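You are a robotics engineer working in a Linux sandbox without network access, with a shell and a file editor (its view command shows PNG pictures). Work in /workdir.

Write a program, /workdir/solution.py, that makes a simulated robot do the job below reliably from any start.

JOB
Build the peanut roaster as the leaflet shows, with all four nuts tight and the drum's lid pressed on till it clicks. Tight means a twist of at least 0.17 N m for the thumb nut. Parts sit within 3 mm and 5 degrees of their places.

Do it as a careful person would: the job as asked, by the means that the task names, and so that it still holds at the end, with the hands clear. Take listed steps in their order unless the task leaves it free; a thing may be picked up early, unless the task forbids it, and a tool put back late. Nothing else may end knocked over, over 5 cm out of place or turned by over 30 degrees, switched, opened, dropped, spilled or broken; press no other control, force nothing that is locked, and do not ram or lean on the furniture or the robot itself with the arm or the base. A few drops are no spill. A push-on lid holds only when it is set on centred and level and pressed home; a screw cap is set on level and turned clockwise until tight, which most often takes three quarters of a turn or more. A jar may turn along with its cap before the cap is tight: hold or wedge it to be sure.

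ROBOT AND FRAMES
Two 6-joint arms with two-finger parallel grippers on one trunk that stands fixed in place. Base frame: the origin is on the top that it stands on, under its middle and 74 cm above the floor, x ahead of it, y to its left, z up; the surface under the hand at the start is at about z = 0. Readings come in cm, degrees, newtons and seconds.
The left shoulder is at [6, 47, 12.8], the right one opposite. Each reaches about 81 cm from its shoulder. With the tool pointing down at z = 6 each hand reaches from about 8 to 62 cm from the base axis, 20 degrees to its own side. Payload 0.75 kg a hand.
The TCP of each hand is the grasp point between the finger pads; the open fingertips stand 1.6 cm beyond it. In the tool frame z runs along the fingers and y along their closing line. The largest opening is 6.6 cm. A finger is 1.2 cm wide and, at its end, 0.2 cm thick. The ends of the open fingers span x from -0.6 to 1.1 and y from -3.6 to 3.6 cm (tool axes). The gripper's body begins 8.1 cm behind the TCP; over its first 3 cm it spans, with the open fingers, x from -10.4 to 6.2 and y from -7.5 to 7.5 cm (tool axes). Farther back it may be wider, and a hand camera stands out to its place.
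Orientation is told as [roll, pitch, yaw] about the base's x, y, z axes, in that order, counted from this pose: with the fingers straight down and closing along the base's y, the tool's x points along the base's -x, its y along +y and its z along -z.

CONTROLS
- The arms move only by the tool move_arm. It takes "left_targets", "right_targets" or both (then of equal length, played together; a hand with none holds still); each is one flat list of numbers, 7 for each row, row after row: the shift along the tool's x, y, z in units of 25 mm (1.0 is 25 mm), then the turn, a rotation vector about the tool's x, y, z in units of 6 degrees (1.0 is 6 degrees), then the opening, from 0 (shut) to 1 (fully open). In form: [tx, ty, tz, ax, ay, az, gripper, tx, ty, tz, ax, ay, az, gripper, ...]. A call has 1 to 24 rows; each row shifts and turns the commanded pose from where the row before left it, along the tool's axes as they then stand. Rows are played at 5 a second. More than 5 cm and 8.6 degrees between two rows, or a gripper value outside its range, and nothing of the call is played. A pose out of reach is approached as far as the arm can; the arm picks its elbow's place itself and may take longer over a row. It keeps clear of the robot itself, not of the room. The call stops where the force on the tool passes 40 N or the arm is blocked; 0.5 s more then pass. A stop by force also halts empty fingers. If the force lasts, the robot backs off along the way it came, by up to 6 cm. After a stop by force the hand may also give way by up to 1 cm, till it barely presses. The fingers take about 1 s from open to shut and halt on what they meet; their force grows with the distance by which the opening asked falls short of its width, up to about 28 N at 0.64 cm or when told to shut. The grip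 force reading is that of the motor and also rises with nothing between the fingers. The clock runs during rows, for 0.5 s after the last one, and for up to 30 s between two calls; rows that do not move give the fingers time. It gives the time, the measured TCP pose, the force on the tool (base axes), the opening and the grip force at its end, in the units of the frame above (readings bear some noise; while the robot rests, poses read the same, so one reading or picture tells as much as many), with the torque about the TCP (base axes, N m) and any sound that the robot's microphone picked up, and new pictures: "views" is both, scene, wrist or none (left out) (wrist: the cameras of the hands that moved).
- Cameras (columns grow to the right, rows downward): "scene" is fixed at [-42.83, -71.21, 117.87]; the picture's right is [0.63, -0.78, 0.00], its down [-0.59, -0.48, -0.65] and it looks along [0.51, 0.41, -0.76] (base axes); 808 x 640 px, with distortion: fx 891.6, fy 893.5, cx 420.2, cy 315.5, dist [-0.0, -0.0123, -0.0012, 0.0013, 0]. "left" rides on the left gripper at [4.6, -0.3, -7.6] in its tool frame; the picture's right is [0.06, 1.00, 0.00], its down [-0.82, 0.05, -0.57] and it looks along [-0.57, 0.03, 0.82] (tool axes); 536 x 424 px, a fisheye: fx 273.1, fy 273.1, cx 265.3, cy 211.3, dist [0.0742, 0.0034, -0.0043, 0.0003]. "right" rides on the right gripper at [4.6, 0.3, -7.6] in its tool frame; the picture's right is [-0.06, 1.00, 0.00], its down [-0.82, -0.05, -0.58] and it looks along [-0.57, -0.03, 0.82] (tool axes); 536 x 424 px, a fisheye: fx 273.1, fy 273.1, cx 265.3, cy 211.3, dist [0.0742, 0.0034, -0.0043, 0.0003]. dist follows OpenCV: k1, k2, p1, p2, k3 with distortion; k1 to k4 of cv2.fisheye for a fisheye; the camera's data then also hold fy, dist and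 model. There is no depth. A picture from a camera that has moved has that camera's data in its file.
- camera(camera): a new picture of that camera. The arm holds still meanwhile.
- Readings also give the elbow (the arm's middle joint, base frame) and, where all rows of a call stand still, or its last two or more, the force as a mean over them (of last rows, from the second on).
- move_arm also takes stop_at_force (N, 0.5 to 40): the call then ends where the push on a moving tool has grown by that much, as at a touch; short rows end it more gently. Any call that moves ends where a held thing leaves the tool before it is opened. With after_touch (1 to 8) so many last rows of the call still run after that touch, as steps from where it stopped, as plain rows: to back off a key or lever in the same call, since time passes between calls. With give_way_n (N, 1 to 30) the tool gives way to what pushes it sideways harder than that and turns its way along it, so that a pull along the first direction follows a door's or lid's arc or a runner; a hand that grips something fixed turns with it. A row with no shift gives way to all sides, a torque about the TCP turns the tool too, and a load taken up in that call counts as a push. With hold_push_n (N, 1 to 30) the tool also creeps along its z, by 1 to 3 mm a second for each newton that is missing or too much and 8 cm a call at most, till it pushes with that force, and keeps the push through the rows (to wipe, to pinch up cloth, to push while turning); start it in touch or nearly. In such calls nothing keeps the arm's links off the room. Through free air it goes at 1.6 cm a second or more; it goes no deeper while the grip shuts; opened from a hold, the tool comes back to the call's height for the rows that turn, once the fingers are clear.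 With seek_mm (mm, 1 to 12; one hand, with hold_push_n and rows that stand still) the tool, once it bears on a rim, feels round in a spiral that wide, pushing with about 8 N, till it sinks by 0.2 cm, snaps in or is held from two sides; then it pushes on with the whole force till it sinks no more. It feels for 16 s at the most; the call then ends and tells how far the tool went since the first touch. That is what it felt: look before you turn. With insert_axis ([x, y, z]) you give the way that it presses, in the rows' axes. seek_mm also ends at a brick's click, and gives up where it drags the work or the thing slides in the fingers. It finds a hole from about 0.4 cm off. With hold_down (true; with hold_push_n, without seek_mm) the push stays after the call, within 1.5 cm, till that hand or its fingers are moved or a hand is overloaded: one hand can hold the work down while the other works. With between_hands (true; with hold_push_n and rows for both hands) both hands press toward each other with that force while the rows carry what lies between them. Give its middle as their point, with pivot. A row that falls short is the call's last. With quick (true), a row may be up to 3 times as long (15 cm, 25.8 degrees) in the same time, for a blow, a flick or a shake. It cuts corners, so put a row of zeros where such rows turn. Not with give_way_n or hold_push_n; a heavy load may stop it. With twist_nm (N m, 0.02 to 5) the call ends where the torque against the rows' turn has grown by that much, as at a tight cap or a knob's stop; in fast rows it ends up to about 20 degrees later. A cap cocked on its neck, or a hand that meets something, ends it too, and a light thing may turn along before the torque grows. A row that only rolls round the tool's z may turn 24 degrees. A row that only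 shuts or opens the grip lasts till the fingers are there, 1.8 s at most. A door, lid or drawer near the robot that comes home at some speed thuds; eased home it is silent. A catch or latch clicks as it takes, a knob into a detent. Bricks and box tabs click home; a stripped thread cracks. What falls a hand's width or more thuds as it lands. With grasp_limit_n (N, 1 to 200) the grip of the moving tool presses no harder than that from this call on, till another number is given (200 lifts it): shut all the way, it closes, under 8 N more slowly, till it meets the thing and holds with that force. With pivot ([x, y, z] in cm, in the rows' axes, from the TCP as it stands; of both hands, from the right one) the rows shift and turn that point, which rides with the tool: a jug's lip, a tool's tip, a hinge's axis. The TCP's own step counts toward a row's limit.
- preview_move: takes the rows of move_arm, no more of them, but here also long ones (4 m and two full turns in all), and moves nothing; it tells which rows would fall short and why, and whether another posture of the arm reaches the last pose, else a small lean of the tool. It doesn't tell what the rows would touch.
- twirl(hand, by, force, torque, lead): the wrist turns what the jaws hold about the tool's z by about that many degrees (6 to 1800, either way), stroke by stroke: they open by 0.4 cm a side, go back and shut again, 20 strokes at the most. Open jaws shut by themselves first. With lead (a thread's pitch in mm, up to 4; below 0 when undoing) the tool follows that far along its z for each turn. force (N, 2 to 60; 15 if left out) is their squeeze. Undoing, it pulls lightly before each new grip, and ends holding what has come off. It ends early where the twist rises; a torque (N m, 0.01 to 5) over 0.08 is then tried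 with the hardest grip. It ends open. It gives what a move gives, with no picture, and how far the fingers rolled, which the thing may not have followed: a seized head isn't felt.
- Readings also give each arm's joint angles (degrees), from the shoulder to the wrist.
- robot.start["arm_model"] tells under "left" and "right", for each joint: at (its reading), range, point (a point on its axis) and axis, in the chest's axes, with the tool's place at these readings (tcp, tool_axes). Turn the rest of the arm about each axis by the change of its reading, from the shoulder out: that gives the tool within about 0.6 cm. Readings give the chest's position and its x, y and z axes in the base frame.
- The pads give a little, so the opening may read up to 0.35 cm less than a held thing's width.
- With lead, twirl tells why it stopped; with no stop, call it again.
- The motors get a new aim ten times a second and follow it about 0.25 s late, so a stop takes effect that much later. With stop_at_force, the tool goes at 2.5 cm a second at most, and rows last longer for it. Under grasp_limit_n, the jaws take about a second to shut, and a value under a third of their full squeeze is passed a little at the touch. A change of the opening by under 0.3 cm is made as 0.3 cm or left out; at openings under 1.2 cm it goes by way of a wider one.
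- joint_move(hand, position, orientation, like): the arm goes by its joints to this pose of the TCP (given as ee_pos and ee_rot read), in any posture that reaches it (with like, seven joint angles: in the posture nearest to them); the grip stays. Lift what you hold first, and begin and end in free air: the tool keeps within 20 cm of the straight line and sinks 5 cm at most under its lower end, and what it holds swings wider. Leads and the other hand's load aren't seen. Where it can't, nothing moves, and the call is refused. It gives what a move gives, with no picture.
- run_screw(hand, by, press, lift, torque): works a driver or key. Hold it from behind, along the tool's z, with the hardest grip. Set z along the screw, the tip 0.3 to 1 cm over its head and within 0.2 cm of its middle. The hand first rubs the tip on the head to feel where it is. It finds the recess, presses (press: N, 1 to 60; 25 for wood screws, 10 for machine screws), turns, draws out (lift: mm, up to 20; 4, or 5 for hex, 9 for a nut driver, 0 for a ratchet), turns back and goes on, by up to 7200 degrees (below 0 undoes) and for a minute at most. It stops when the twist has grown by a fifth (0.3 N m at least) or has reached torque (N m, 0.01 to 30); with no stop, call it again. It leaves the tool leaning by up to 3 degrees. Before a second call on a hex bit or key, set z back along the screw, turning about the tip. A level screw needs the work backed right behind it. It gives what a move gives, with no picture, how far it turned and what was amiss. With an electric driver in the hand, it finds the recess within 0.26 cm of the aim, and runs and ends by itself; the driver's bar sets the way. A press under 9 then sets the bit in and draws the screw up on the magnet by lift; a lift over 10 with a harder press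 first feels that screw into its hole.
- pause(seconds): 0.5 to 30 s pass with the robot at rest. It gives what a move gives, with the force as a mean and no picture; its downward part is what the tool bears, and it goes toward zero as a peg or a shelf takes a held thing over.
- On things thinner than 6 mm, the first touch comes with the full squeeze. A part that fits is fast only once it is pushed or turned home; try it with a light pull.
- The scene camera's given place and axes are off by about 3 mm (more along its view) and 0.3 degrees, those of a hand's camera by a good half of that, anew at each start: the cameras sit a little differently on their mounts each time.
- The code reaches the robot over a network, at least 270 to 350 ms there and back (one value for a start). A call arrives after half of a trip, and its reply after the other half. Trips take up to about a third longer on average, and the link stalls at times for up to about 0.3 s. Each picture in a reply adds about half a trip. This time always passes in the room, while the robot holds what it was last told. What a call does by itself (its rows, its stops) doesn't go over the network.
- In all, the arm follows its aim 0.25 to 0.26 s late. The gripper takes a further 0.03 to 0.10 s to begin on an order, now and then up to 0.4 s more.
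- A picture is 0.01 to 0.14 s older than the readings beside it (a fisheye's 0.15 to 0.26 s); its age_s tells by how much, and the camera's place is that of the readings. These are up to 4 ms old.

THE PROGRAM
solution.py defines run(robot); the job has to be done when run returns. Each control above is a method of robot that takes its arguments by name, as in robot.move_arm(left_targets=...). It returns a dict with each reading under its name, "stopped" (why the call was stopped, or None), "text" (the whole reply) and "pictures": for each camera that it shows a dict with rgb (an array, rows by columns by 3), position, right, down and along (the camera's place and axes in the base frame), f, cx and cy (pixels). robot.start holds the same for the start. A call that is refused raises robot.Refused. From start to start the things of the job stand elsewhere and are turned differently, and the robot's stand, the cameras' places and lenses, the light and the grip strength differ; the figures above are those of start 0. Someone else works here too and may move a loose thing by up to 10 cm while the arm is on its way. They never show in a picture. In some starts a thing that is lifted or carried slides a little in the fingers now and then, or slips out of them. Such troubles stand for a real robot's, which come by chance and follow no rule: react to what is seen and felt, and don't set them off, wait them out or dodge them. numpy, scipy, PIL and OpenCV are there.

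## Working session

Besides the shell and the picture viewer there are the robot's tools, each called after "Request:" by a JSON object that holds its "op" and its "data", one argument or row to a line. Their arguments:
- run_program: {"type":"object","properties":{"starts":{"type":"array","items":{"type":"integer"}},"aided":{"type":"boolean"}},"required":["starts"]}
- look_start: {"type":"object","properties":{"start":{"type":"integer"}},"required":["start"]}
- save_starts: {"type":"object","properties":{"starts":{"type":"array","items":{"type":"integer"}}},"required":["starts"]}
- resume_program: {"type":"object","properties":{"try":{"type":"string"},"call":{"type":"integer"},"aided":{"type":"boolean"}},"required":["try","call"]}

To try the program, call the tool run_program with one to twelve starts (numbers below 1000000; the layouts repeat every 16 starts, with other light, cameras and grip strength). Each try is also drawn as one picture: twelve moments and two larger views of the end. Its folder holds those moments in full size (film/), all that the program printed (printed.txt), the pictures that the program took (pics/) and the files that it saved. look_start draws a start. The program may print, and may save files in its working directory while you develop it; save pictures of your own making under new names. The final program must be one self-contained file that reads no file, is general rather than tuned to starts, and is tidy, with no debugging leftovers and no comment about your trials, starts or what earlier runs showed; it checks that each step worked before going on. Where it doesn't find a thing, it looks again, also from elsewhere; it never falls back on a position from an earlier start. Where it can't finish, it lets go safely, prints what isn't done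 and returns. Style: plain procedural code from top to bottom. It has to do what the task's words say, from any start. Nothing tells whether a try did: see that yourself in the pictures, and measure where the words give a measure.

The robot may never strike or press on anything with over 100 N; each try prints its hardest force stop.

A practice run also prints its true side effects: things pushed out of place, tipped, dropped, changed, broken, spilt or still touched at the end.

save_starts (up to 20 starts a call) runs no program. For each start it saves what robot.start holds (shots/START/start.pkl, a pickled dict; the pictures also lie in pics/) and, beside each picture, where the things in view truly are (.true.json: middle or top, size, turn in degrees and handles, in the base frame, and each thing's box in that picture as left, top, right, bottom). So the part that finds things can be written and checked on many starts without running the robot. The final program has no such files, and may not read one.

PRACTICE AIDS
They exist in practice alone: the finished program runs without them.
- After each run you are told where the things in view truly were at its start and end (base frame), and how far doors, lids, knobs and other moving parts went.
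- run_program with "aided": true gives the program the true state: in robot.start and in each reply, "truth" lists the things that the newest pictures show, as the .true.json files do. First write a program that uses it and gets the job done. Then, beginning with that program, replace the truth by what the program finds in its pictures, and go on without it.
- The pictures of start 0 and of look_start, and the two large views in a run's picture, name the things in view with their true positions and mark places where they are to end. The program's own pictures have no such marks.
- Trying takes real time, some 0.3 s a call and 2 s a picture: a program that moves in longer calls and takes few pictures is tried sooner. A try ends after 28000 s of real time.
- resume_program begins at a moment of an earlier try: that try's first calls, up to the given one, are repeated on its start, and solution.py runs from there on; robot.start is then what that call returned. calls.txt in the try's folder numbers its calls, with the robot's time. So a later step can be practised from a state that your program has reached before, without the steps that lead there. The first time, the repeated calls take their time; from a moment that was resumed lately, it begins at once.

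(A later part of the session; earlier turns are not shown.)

Request:
{"op": "run_program", "data": {
  "starts": [74,75,76,77,78,79,80,81,82,83],
  "aided": false
}}

```text
start 74: the program ran to its end; ended at 1919 s after 1130 calls; force stops 0; side effects: none; picture: runs/032_start74/film.png
truly, at the start (base frame, cm): roaster base middle [31.5, 3.0, 4.1], turned -90.0 degrees; ash pan middle [31.5, 40.6, 2.0], turned -94.0 degrees; grate bar middle [45.5, 4.0, 1.0], turned 127.0 degrees; grate bar middle [19.7, -21.8, 1.7], turned 142.0 degrees; grate bar middle [39.2, -44.6, 1.7], turned -79.0 degrees; grate bar middle [18.5, -6.7, 1.0], turned -138.0 degrees; long side panel middle [42.2, -17.5, 3.6], turned 0.0 degrees; short end panel middle [43.2, -25.1, 3.6], turned 0.0 degrees; red bridge middle [58.7, -32.8, 3.0], turned 128.0 degrees; brass bearing middle [31.7, 51.5, 1.4], turned 61.0 degrees; long side panel middle [42.2, -21.3, 3.6], turned 0.0 degrees; short end panel middle [43.2, -28.9, 3.6], turned 0.0 degrees; red bridge middle [29.1, -42.6, 4.0], turned -174.0 degrees; brass bearing middle [35.2, 22.0, 2.4], turned -90.0 degrees; roasting drum middle [57.7, 35.6, 5.6], turned 16.0 degrees; thumb nut middle [24.2, 28.7, 1.8], turned -5.0 degrees
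truly, at the end (base frame, cm): roaster base middle [31.5, 3.0, 4.1], turned -90.0 degrees; ash pan middle [31.5, 3.0, 2.0], turned 90.0 degrees; grate bar middle [31.5, 1.3, 3.0], turned 180.0 degrees; grate bar middle [31.4, 4.6, 3.0], turned 0.0 degrees; grate bar middle [31.4, 7.8, 3.0], turned 0.0 degrees; grate bar middle [31.6, -1.8, 3.0], turned 180.0 degrees; long side panel middle [37.3, 3.1, 3.6], turned 90.0 degrees; red bridge middle [31.5, 11.8, 9.2], turned -90.0 degrees; brass bearing middle [31.5, 11.8, 11.4], turned 90.0 degrees; long side panel middle [25.8, 3.1, 3.6], turned 90.0 degrees; short end panel middle [31.6, -5.8, 3.6], turned 0.0 degrees; red bridge middle [31.5, -5.8, 9.2], turned 89.0 degrees; brass bearing middle [31.5, -5.8, 11.4], turned 90.0 degrees; roasting drum middle [31.5, -0.1, 11.1], turned -90.0 degrees; thumb nut middle [25.7, -5.8, 7.7], turned -106.0 degrees; thumb nut middle [25.7, 11.8, 7.7], turned 97.0 degrees
A nut is down and tight, at 0.40 N m.
A nut is down and tight, at 0.33 N m.
A nut is down and tight, at 0.40 N m.
A nut is down and tight, at 0.35 N m.
Mishap: the bearing did not go in.
Mishap: the bearing did not go in.
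Mishap: the bearing did not go in.
The lid has clicked home; the drum lies 0.0 mm and 2 degrees from its place.

start 75: the program ran to its end; ended at 1970 s after 1139 calls; force stops 0; side effects: none; picture: runs/032_start75/film.png
truly, at the start (base frame, cm): roaster base middle [32.7, -1.0, 4.1], turned -92.0 degrees; ash pan middle [34.7, 45.3, 1.8], turned 54.0 degrees; grate bar middle [43.5, -6.3, 1.0], turned -88.0 degrees; grate bar middle [16.1, -24.9, 1.0], turned 143.0 degrees; grate bar middle [52.6, -38.7, 1.7], turned -152.0 degrees; grate bar middle [22.6, -40.8, 2.0], turned 110.0 degrees; long side panel middle [42.0, -22.5, 3.6], turned 0.0 degrees; short end panel middle [43.0, -30.1, 3.6], turned 0.0 degrees; red bridge middle [33.0, -39.3, 4.0], turned -78.0 degrees; brass bearing middle [45.5, 5.2, 1.4], turned 142.0 degrees; long side panel middle [42.0, -26.3, 3.6], turned 0.0 degrees; short end panel middle [43.0, -33.9, 3.6], turned 0.0 degrees; red bridge middle [36.2, -47.5, 4.0], turned 56.0 degrees; brass bearing middle [35.4, 17.9, 2.4], turned -89.0 degrees; roasting drum middle [58.2, 39.2, 4.2], turned 87.0 degrees; thumb nut middle [19.5, 37.0, 1.1], turned 59.0 degrees
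truly, at the end (base frame, cm): roaster base middle [32.7, -1.0, 4.1], turned -92.0 degrees; ash pan middle [32.7, -1.1, 2.0], turned -92.0 degrees; grate bar middle [32.6, -5.8, 3.0], turned 178.0 degrees; grate bar middle [32.7, -2.6, 3.0], turned -2.0 degrees; grate bar middle [32.9, 3.8, 3.0], turned 178.0 degrees; grate bar middle [32.8, 0.6, 3.0], turned -2.0 degrees; long side panel middle [38.5, -1.2, 3.6], turned 88.0 degrees; short end panel middle [33.1, 7.8, 3.6], turned -2.0 degrees; red bridge middle [33.1, 7.8, 9.2], turned -92.0 degrees; brass bearing middle [32.4, -9.8, 11.4], turned -92.0 degrees; long side panel middle [27.0, -0.8, 3.6], turned 88.0 degrees; short end panel middle [32.4, -9.7, 3.6], turned -2.0 degrees; red bridge middle [32.4, -9.7, 9.2], turned 88.0 degrees; brass bearing middle [33.1, 7.8, 11.4], turned -92.0 degrees; roasting drum middle [32.6, -4.1, 11.1], turned -92.0 degrees; thumb nut middle [27.2, 8.0, 7.7], turned 75.0 degrees
A nut is down and tight, at 0.43 N m.
A nut is down and tight, at 0.35 N m.
A nut is down and tight, at 0.38 N m.
Mishap: the nut was not where it had been seen.
A nut is down and tight, at 0.53 N m.
Mishap: the drum has slid in the fingers.
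Mishap: the drum has slid in the fingers.
Mishap: the drum has slid in the fingers.
The lid has clicked home; the drum lies 0.3 mm and 3 degrees from its place.

start 76: the program ran to its end; ended at 2272 s after 1335 calls; force stops 0; side effects: none; picture: runs/032_start76/film.png
truly, at the start (base frame, cm): roaster base middle [34.4, -0.5, 4.1], turned -93.0 degrees; ash pan middle [35.2, 38.8, 2.0], turned -90.0 degrees; grate bar middle [17.0, -28.9, 1.5], turned -43.0 degrees; grate bar middle [17.6, -9.9, 1.0], turned -141.0 degrees; grate bar middle [52.2, -35.0, 1.0], turned 112.0 degrees; grate bar middle [27.7, -40.4, 2.0], turned 31.0 degrees; long side panel middle [41.0, -17.2, 3.6], turned -1.0 degrees; short end panel middle [41.9, -24.8, 3.6], turned -1.0 degrees; red bridge middle [41.3, -34.1, 4.0], turned -91.0 degrees; brass bearing middle [24.7, 35.3, 2.4], turned -82.0 degrees; long side panel middle [40.9, -21.0, 3.6], turned -1.0 degrees; short end panel middle [41.8, -28.6, 3.6], turned -1.0 degrees; red bridge middle [47.7, -44.8, 3.0], turned -89.0 degrees; brass bearing middle [35.2, 22.0, 2.4], turned -90.0 degrees; roasting drum middle [46.5, 31.9, 7.6], turned -90.0 degrees; thumb nut middle [22.5, 53.7, 0.8], turned 135.0 degrees
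truly, at the end (base frame, cm): roaster base middle [34.5, -0.4, 4.1], turned -93.0 degrees; ash pan middle [34.5, -0.4, 2.0], turned -93.0 degrees; grate bar middle [34.4, -1.9, 3.0], turned 177.0 degrees; grate bar middle [34.3, -5.1, 3.0], turned 177.0 degrees; grate bar middle [34.7, 1.2, 3.0], turned -3.0 degrees; grate bar middle [34.9, 4.4, 3.0], turned 177.0 degrees; long side panel middle [40.3, -0.7, 3.6], turned 87.0 degrees; short end panel middle [35.0, 8.3, 3.6], turned -3.0 degrees; red bridge middle [34.9, 8.3, 9.2], turned 87.0 degrees; brass bearing middle [34.9, 8.4, 11.4], turned -93.0 degrees; long side panel middle [28.7, -0.1, 3.6], turned 87.0 degrees; short end panel middle [34.1, -9.2, 3.6], turned -3.0 degrees; red bridge middle [34.1, -9.1, 9.2], turned -93.0 degrees; brass bearing middle [34.1, -9.2, 11.4], turned -93.0 degrees; roasting drum middle [34.4, -3.5, 11.1], turned -93.0 degrees; thumb nut middle [40.7, 8.1, 7.7], turned 66.0 degrees
Mishap: the pan was not where it had been seen.
Mishap: the long did not go in.
Mishap: the long did not go in.
Mishap: the short has slid in the fingers.
Mishap: the short has slid in the fingers.
Mishap: the bridge was not where it had been seen.
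Mishap: the nut slipped out.
Mishap: the nut slipped out.
A nut is down and tight, at 0.34 N m.
Mishap: the nut slipped out.
Mishap: the nut did not go in.
A nut is down and tight, at 0.32 N m.
A nut is down and tight, at 0.33 N m.
A nut is down and tight, at 0.33 N m.
Mishap: the bearing did not go in.
The lid has clicked home; the drum lies 0.7 mm and 2 degrees from its place.

start 77: the program ran to its end; ended at 1961 s after 1129 calls; force stops 0; side effects: none; picture: runs/032_start77/film.png
truly, at the start (base frame, cm): roaster base middle [33.3, -0.1, 4.1], turned -91.0 degrees; ash pan middle [26.4, 53.6, 1.0], turned -165.0 degrees; grate bar middle [35.8, -34.5, 2.0], turned 151.0 degrees; grate bar middle [16.9, -15.9, 1.0], turned 120.0 degrees; grate bar middle [31.0, -44.4, 1.7], turned 101.0 degrees; grate bar middle [19.8, -4.4, 1.0], turned -109.0 degrees; long side panel middle [42.0, -17.4, 3.6], turned 0.0 degrees; short end panel middle [43.0, -25.0, 3.6], turned 0.0 degrees; red bridge middle [49.1, -47.8, 3.0], turned 78.0 degrees; brass bearing middle [21.7, 37.9, 2.4], turned -20.0 degrees; long side panel middle [42.0, -21.2, 3.6], turned 0.0 degrees; short end panel middle [43.0, -28.8, 3.6], turned 0.0 degrees; red bridge middle [49.0, -35.9, 4.0], turned -95.0 degrees; brass bearing middle [35.2, 22.0, 2.4], turned -90.0 degrees; roasting drum middle [46.5, 31.9, 7.6], turned -90.0 degrees; thumb nut middle [15.4, 31.7, 0.8], turned 62.0 degrees
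truly, at the end (base frame, cm): roaster base middle [33.4, -0.1, 4.1], turned -91.0 degrees; ash pan middle [33.4, 0.0, 2.0], turned 90.0 degrees; grate bar middle [33.3, 1.6, 3.0], turned 0.0 degrees; grate bar middle [33.4, -1.6, 3.0], turned 0.0 degrees; grate bar middle [33.5, 4.8, 3.0], turned 180.0 degrees; grate bar middle [33.5, -4.8, 3.0], turned 180.0 degrees; long side panel middle [39.1, -0.1, 3.6], turned 89.0 degrees; short end panel middle [33.5, 8.7, 3.6], turned 179.0 degrees; red bridge middle [33.2, -8.9, 9.2], turned 89.0 degrees; brass bearing middle [33.3, -8.9, 11.4], turned -90.0 degrees; long side panel middle [27.6, 0.0, 3.6], turned 89.0 degrees; short end panel middle [33.3, -8.8, 3.6], turned -1.0 degrees; red bridge middle [33.4, 8.7, 9.2], turned -91.0 degrees; brass bearing middle [33.4, 8.7, 11.4], turned -90.0 degrees; roasting drum middle [33.3, -3.2, 11.1], turned -90.0 degrees; thumb nut middle [39.3, 8.7, 7.7], turned 82.0 degrees
Mishap: the nut was not where it had been seen.
A nut is down and tight, at 0.45 N m.
A nut is down and tight, at 0.41 N m.
A nut is down and tight, at 0.43 N m.
A nut is down and tight, at 0.32 N m.
The lid has clicked home; the drum lies 0.6 mm and 3 degrees from its place.

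start 78: the program ran to its end; ended at 765 s after 401 calls; force stops 0; side effects: none; picture: runs/032_start78/film.png
truly, at the start (base frame, cm): roaster base middle [33.7, 1.5, 4.1], turned -98.0 degrees; ash pan middle [34.1, 37.5, 2.0], turned -93.0 degrees; grate bar middle [45.7, -34.4, 2.0], turned 163.0 degrees; grate bar middle [26.7, -22.1, 2.0], turned 0.0 degrees; grate bar middle [27.0, -37.5, 2.0], turned 9.0 degrees; grate bar middle [21.5, -13.6, 1.0], turned -14.0 degrees; long side panel middle [42.0, -17.5, 3.6], turned 0.0 degrees; short end panel middle [43.0, -25.0, 3.6], turned 0.0 degrees; red bridge middle [42.5, -53.5, 3.0], turned -105.0 degrees; brass bearing middle [49.1, 3.5, 1.4], turned -85.0 degrees; long side panel middle [42.0, -21.3, 3.6], turned 0.0 degrees; short end panel middle [43.0, -28.8, 3.6], turned 0.0 degrees; red bridge middle [56.9, -32.8, 3.0], turned -177.0 degrees; brass bearing middle [33.1, 20.7, 2.4], turned -93.0 degrees; roasting drum middle [44.9, 29.9, 7.6], turned -93.0 degrees; thumb nut middle [20.7, 47.9, 0.8], turned -48.0 degrees
truly, at the end (base frame, cm): roaster base middle [33.7, 1.5, 4.1], turned -98.0 degrees; ash pan middle [33.7, 1.4, 2.0], turned -98.0 degrees; grate bar middle [34.0, 3.0, 3.0], turned -8.0 degrees; grate bar middle [33.5, -0.1, 3.0], turned 172.0 degrees; grate bar middle [34.3, 6.2, 3.0], turned 172.0 degrees; grate bar middle [33.0, -3.3, 3.0], turned -8.0 degrees; long side panel middle [39.4, 0.6, 3.6], turned 82.0 degrees; short end panel middle [42.1, -25.4, 3.6], turned -1.0 degrees; red bridge middle [42.5, -53.5, 3.0], turned -105.0 degrees; brass bearing middle [49.1, 3.5, 1.4], turned -85.0 degrees; long side panel middle [28.0, 2.3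, 3.6], turned 82.0 degrees; short end panel middle [35.0, 10.2, 3.6], turned -8.0 degrees; red bridge middle [56.9, -32.8, 3.0], turned -177.0 degrees; brass bearing middle [33.1, 20.7, 2.4], turned -93.0 degrees; roasting drum middle [44.9, 29.9, 7.6], turned -93.0 degrees; thumb nut middle [20.7, 47.9, 0.8], turned -48.0 degrees
Mishap: the short has slid in the fingers.
Mishap: no short is to be seen.
Mishap: no short is to be seen.
Stopped because no short is to be seen. Not done: short, bridge, bridge, nut, nut, nut, nut, bearing, bearing, drum, lid.

start 79: the program ran to its end; ended at 2199 s after 1287 calls; force stops 0; side effects: none; picture: runs/032_start79/film.png
truly, at the start (base frame, cm): roaster base middle [31.7, 0.2, 4.1], turned -86.0 degrees; ash pan middle [35.2, 38.8, 2.0], turned -90.0 degrees; grate bar middle [18.3, -16.1, 1.0], turned 53.0 degrees; grate bar middle [36.7, -37.6, 2.0], turned -176.0 degrees; grate bar middle [39.3, -49.0, 1.0], turned 160.0 degrees; grate bar middle [26.2, -24.1, 2.0], turned 61.0 degrees; long side panel middle [41.8, -16.9, 3.6], turned 1.0 degrees; short end panel middle [42.9, -24.5, 3.6], turned 1.0 degrees; red bridge middle [45.6, -33.7, 4.0], turned -88.0 degrees; brass bearing middle [22.0, 53.1, 1.4], turned -42.0 degrees; long side panel middle [41.9, -20.7, 3.6], turned 1.0 degrees; short end panel middle [43.0, -28.3, 3.6], turned 1.0 degrees; red bridge middle [36.8, -41.8, 4.0], turned 87.0 degrees; brass bearing middle [35.2, 22.0, 2.4], turned -90.0 degrees; roasting drum middle [46.5, 31.9, 7.6], turned -90.0 degrees; thumb nut middle [26.4, 46.6, 1.8], turned -154.0 degrees
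truly, at the end (base frame, cm): roaster base middle [31.7, 0.2, 4.1], turned -85.0 degrees; ash pan middle [31.8, 0.2, 2.0], turned -86.0 degrees; grate bar middle [32.1, -4.6, 3.0], turned 5.0 degrees; grate bar middle [31.6, 1.8, 3.0], turned 4.0 degrees; grate bar middle [31.5, 5.0, 3.0], turned 4.0 degrees; grate bar middle [32.0, -1.4, 3.0], turned 5.0 degrees; long side panel middle [37.5, 0.7, 3.6], turned 95.0 degrees; short end panel middle [32.4, -8.6, 3.6], turned 5.0 degrees; red bridge middle [31.0, 9.1, 9.2], turned -85.0 degrees; brass bearing middle [31.0, 9.2, 11.4], turned -86.0 degrees; long side panel middle [25.9, -0.2, 3.6], turned 95.0 degrees; short end panel middle [31.0, 9.0, 3.6], turned -175.0 degrees; red bridge middle [32.3, -8.6, 9.2], turned 94.0 degrees; brass bearing middle [32.3, -8.6, 11.4], turned 94.0 degrees; roasting drum middle [32.0, -2.9, 11.1], turned -86.0 degrees; thumb nut middle [25.2, 8.6, 7.7], turned 162.0 degrees
Mishap: the short did not go in.
Mishap: the short did not go in.
A nut is down and tight, at 0.40 N m.
A nut is down and tight, at 0.32 N m.
A nut is down and tight, at 0.39 N m.
A nut is down and tight, at 0.47 N m.
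Mishap: the lid has slid in the fingers.
The lid has clicked home; the drum lies 0.4 mm and 1 degrees from its place.

start 80: the program ran to its end; ended at 2061 s after 1226 calls; force stops 0; side effects: none; picture: runs/032_start80/film.png
truly, at the start (base frame, cm): roaster base middle [31.5, -2.0, 4.1], turned -90.0 degrees; ash pan middle [32.7, 45.4, 1.7], turned 82.0 degrees; grate bar middle [35.3, -18.5, 1.0], turned -14.0 degrees; grate bar middle [26.4, -44.2, 2.0], turned 29.0 degrees; grate bar middle [23.8, -18.3, 1.0], turned -152.0 degrees; grate bar middle [20.4, -35.0, 1.0], turned -90.0 degrees; long side panel middle [42.0, -22.5, 3.6], turned 0.0 degrees; short end panel middle [43.0, -30.1, 3.6], turned 0.0 degrees; red bridge middle [28.5, -55.0, 3.0], turned 62.0 degrees; brass bearing middle [30.6, 13.9, 2.4], turned -4.0 degrees; long side panel middle [42.0, -26.3, 3.6], turned 0.0 degrees; short end panel middle [43.0, -33.9, 3.6], turned 0.0 degrees; red bridge middle [43.2, -40.5, 4.0], turned 106.0 degrees; brass bearing middle [35.2, 17.0, 2.4], turned -90.0 degrees; roasting drum middle [46.5, 26.9, 7.6], turned -90.0 degrees; thumb nut middle [25.9, 16.9, 1.8], turned 33.0 degrees
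truly, at the end (base frame, cm): roaster base middle [31.5, -1.9, 4.1], turned -90.0 degrees; ash pan middle [31.5, -2.0, 2.0], turned -90.0 degrees; grate bar middle [31.6, -6.8, 3.0], turned -180.0 degrees; grate bar middle [31.5, 2.8, 3.0], turned -180.0 degrees; grate bar middle [31.5, -3.6, 3.0], turned -180.0 degrees; grate bar middle [31.4, -0.4, 3.0], turned 0.0 degrees; long side panel middle [37.4, -1.9, 3.6], turned 90.0 degrees; short end panel middle [31.5, 6.9, 3.6], turned -180.0 degrees; red bridge middle [31.5, -10.7, 9.2], turned 90.0 degrees; brass bearing middle [31.6, -10.8, 11.4], turned -90.0 degrees; long side panel middle [25.7, -2.0, 3.6], turned 90.0 degrees; short end panel middle [31.6, -10.7, 3.6], turned 0.0 degrees; red bridge middle [31.6, 6.9, 9.2], turned -90.0 degrees; brass bearing middle [31.5, 6.9, 11.4], turned -90.0 degrees; roasting drum middle [31.5, -5.1, 11.1], turned -90.0 degrees; thumb nut middle [25.8, -10.8, 7.7], turned -112.0 degrees
A nut is down and tight, at 0.54 N m.
A nut is down and tight, at 0.33 N m.
A nut is down and tight, at 0.35 N m.
Mishap: the nut slipped out.
A nut is down and tight, at 0.32 N m.
The lid has clicked home; the drum lies 0.0 mm and 3 degrees from its place.

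start 81: the program ran to its end; ended at 1998 s after 1157 calls; force stops 1, the hardest at 40 N; side effects: none; picture: runs/032_start81/film.png
truly, at the start (base frame, cm): roaster base middle [30.6, 3.0, 4.1], turned -89.0 degrees; ash pan middle [36.0, 47.9, 1.9], turned -93.0 degrees; grate bar middle [23.7, -39.4, 2.0], turned -20.0 degrees; grate bar middle [27.4, -14.4, 1.7], turned 61.0 degrees; grate bar middle [15.3, -14.7, 1.0], turned -50.0 degrees; grate bar middle [19.9, -30.8, 1.2], turned -41.0 degrees; long side panel middle [42.0, -17.4, 3.6], turned 0.0 degrees; short end panel middle [43.0, -25.0, 3.6], turned 0.0 degrees; red bridge middle [33.8, -48.8, 3.0], turned 66.0 degrees; brass bearing middle [15.8, 25.4, 1.4], turned 145.0 degrees; long side panel middle [42.0, -21.2, 3.6], turned 0.0 degrees; short end panel middle [43.0, -28.8, 3.6], turned 0.0 degrees; red bridge middle [46.0, -34.3, 4.0], turned -96.0 degrees; brass bearing middle [35.2, 22.0, 2.4], turned -90.0 degrees; roasting drum middle [46.5, 31.9, 7.6], turned -90.0 degrees; thumb nut middle [19.4, 45.2, 0.8], turned -114.0 degrees
truly, at the end (base frame, cm): roaster base middle [30.7, 3.0, 4.1], turned -89.0 degrees; ash pan middle [30.7, 3.1, 2.0], turned 91.0 degrees; grate bar middle [30.8, 4.7, 3.0], turned -179.0 degrees; grate bar middle [30.9, -1.7, 3.0], turned 1.0 degrees; grate bar middle [30.8, 1.5, 3.0], turned -179.0 degrees; grate bar middle [30.6, 7.8, 3.0], turned 1.0 degrees; long side panel middle [36.5, 3.2, 3.6], turned 91.0 degrees; short end panel middle [30.5, 11.8, 3.6], turned 1.0 degrees; red bridge middle [30.8, -5.7, 9.2], turned 91.0 degrees; brass bearing middle [30.5, 11.9, 11.4], turned -89.0 degrees; long side panel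 middle [24.9, 2.9, 3.6], turned 91.0 degrees; short end panel middle [30.9, -5.8, 3.6], turned 1.0 degrees; red bridge middle [30.6, 11.9, 9.2], turned 91.0 degrees; brass bearing middle [30.8, -5.7, 11.4], turned -89.0 degrees; roasting drum middle [30.7, 0.1, 11.1], turned -89.0 degrees; thumb nut middle [36.3, 11.9, 7.7], turned -153.0 degrees
Mishap: the short has slid in the fingers.
Mishap: the short has slid in the fingers.
A nut is down and tight, at 0.43 N m.
A nut is down and tight, at 0.33 N m.
A nut is down and tight, at 0.38 N m.
A nut is down and tight, at 0.42 N m.
Mishap: the lid was not where it had been seen.
The lid has clicked home; the drum lies 0.5 mm and 1 degrees from its place.

start 82: the program ran to its end; ended at 2052 s after 1203 calls; force stops 1, the hardest at 54 N; side effects: none; picture: runs/032_start82/film.png
truly, at the start (base frame, cm): roaster base middle [30.8, 3.0, 4.1], turned -89.0 degrees; ash pan middle [35.6, 36.9, 2.0], turned 96.0 degrees; grate bar middle [44.2, -39.0, 2.0], turned 166.0 degrees; grate bar middle [33.4, -37.5, 2.0], turned 97.0 degrees; grate bar middle [22.2, -11.1, 1.0], turned -164.0 degrees; grate bar middle [16.8, -23.9, 1.0], turned -47.0 degrees; long side panel middle [42.0, -17.3, 3.6], turned 0.0 degrees; short end panel middle [43.0, -25.0, 3.6], turned 0.0 degrees; red bridge middle [26.3, -30.5, 4.0], turned -16.0 degrees; brass bearing middle [42.8, 11.3, 1.4], turned 33.0 degrees; long side panel middle [42.0, -21.2, 3.6], turned 0.0 degrees; short end panel middle [43.0, -28.8, 3.6], turned 0.0 degrees; red bridge middle [51.6, -47.2, 0.9], turned 88.0 degrees; brass bearing middle [35.2, 22.0, 2.4], turned -90.0 degrees; roasting drum middle [46.5, 31.9, 7.6], turned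 -90.0 degrees; thumb nut middle [32.1, 17.9, 1.8], turned 63.0 degrees
truly, at the end (base frame, cm): roaster base middle [30.9, 3.0, 4.1], turned -89.0 degrees; ash pan middle [30.8, 3.0, 2.0], turned 91.0 degrees; grate bar middle [30.7, 7.8, 3.0], turned 1.0 degrees; grate bar middle [30.7, 4.6, 3.0], turned -179.0 degrees; grate bar middle [30.9, -1.8, 3.0], turned -179.0 degrees; grate bar middle [30.8, 1.4, 3.0], turned -179.0 degrees; long side panel middle [36.7, 3.1, 3.6], turned 91.0 degrees; short end panel middle [30.8, 11.8, 3.6], turned 0.0 degrees; red bridge middle [30.8, 11.9, 9.2], turned -89.0 degrees; brass bearing middle [30.9, 11.9, 11.4], turned 91.0 degrees; long side panel middle [25.1, 2.9, 3.6], turned 91.0 degrees; short end panel middle [31.0, -5.8, 3.6], turned 1.0 degrees; red bridge middle [30.9, -5.7, 9.2], turned 91.0 degrees; brass bearing middle [30.9, -5.7, 11.4], turned -90.0 degrees; roasting drum middle [30.8, -0.1, 11.1], turned -90.0 degrees; thumb nut middle [25.2, -5.9, 7.7], turned -96.0 degrees
A nut is down and tight, at 0.38 N m.
A nut is down and tight, at 0.36 N m.
Mishap: the nut was not where it had been seen.
A nut is down and tight, at 0.33 N m.
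Mishap: the nut slipped out.
Mishap: the nut was not where it had been seen.
A nut is down and tight, at 0.42 N m.
The lid has clicked home; the drum lies 0.2 mm and 0 degrees from its place.

start 83: the program ran to its end; ended at 1915 s after 1088 calls; force stops 0; side effects: none; picture: runs/032_start83/film.png
truly, at the start (base frame, cm): roaster base middle [30.0, -2.1, 4.1], turned -89.0 degrees; ash pan middle [28.9, 45.8, 1.7], turned 118.0 degrees; grate bar middle [26.3, -19.4, 0.4], turned -178.0 degrees; grate bar middle [16.7, -4.8, 1.0], turned -130.0 degrees; grate bar middle [27.2, -40.2, 2.0], turned 125.0 degrees; grate bar middle [26.1, -16.0, 1.0], turned 1.0 degrees; long side panel middle [42.0, -22.4, 3.6], turned 0.0 degrees; short end panel middle [43.0, -30.0, 3.6], turned 0.0 degrees; red bridge middle [37.8, -59.7, 3.0], turned 23.0 degrees; brass bearing middle [19.6, 32.5, 1.9], turned -89.0 degrees; long side panel middle [42.0, -26.2, 3.6], turned 0.0 degrees; short end panel middle [43.0, -33.8, 3.6], turned 0.0 degrees; red bridge middle [46.3, -42.2, 4.0], turned 121.0 degrees; brass bearing middle [35.2, 17.0, 2.4], turned -90.0 degrees; roasting drum middle [46.5, 26.9, 7.6], turned -90.0 degrees; thumb nut middle [26.0, 11.0, 1.0], turned 121.0 degrees
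truly, at the end (base frame, cm): roaster base middle [30.0, -2.2, 4.1], turned -89.0 degrees; ash pan middle [30.0, -2.2, 2.0], turned -90.0 degrees; grate bar middle [29.9, 2.6, 3.0], turned -180.0 degrees; grate bar middle [30.0, -3.7, 3.0], turned -180.0 degrees; grate bar middle [29.9, -0.5, 3.0], turned -180.0 degrees; grate bar middle [30.1, -6.9, 3.0], turned 0.0 degrees; long side panel middle [35.7, -2.1, 3.6], turned 91.0 degrees; short end panel middle [29.9, 6.6, 3.6], turned -179.0 degrees; red bridge middle [30.1, -10.9, 9.2], turned 91.0 degrees; brass bearing middle [30.0, 6.6, 11.4], turned 91.0 degrees; long side panel middle [24.2, -2.3, 3.6], turned 91.0 degrees; short end panel middle [30.1, -11.0, 3.6], turned 1.0 degrees; red bridge middle [29.9, 6.6, 9.2], turned -90.0 degrees; brass bearing middle [30.2, -11.0, 11.4], turned 91.0 degrees; roasting drum middle [30.1, -5.2, 11.1], turned -89.0 degrees; thumb nut middle [24.1, 6.5, 7.7], turned 112.0 degrees
A nut is down and tight, at 0.40 N m.
A nut is down and tight, at 0.40 N m.
A nut is down and tight, at 0.54 N m.
A nut is down and tight, at 0.53 N m.
The lid has clicked home; the drum lies 0.8 mm and 1 degrees from its place.
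```

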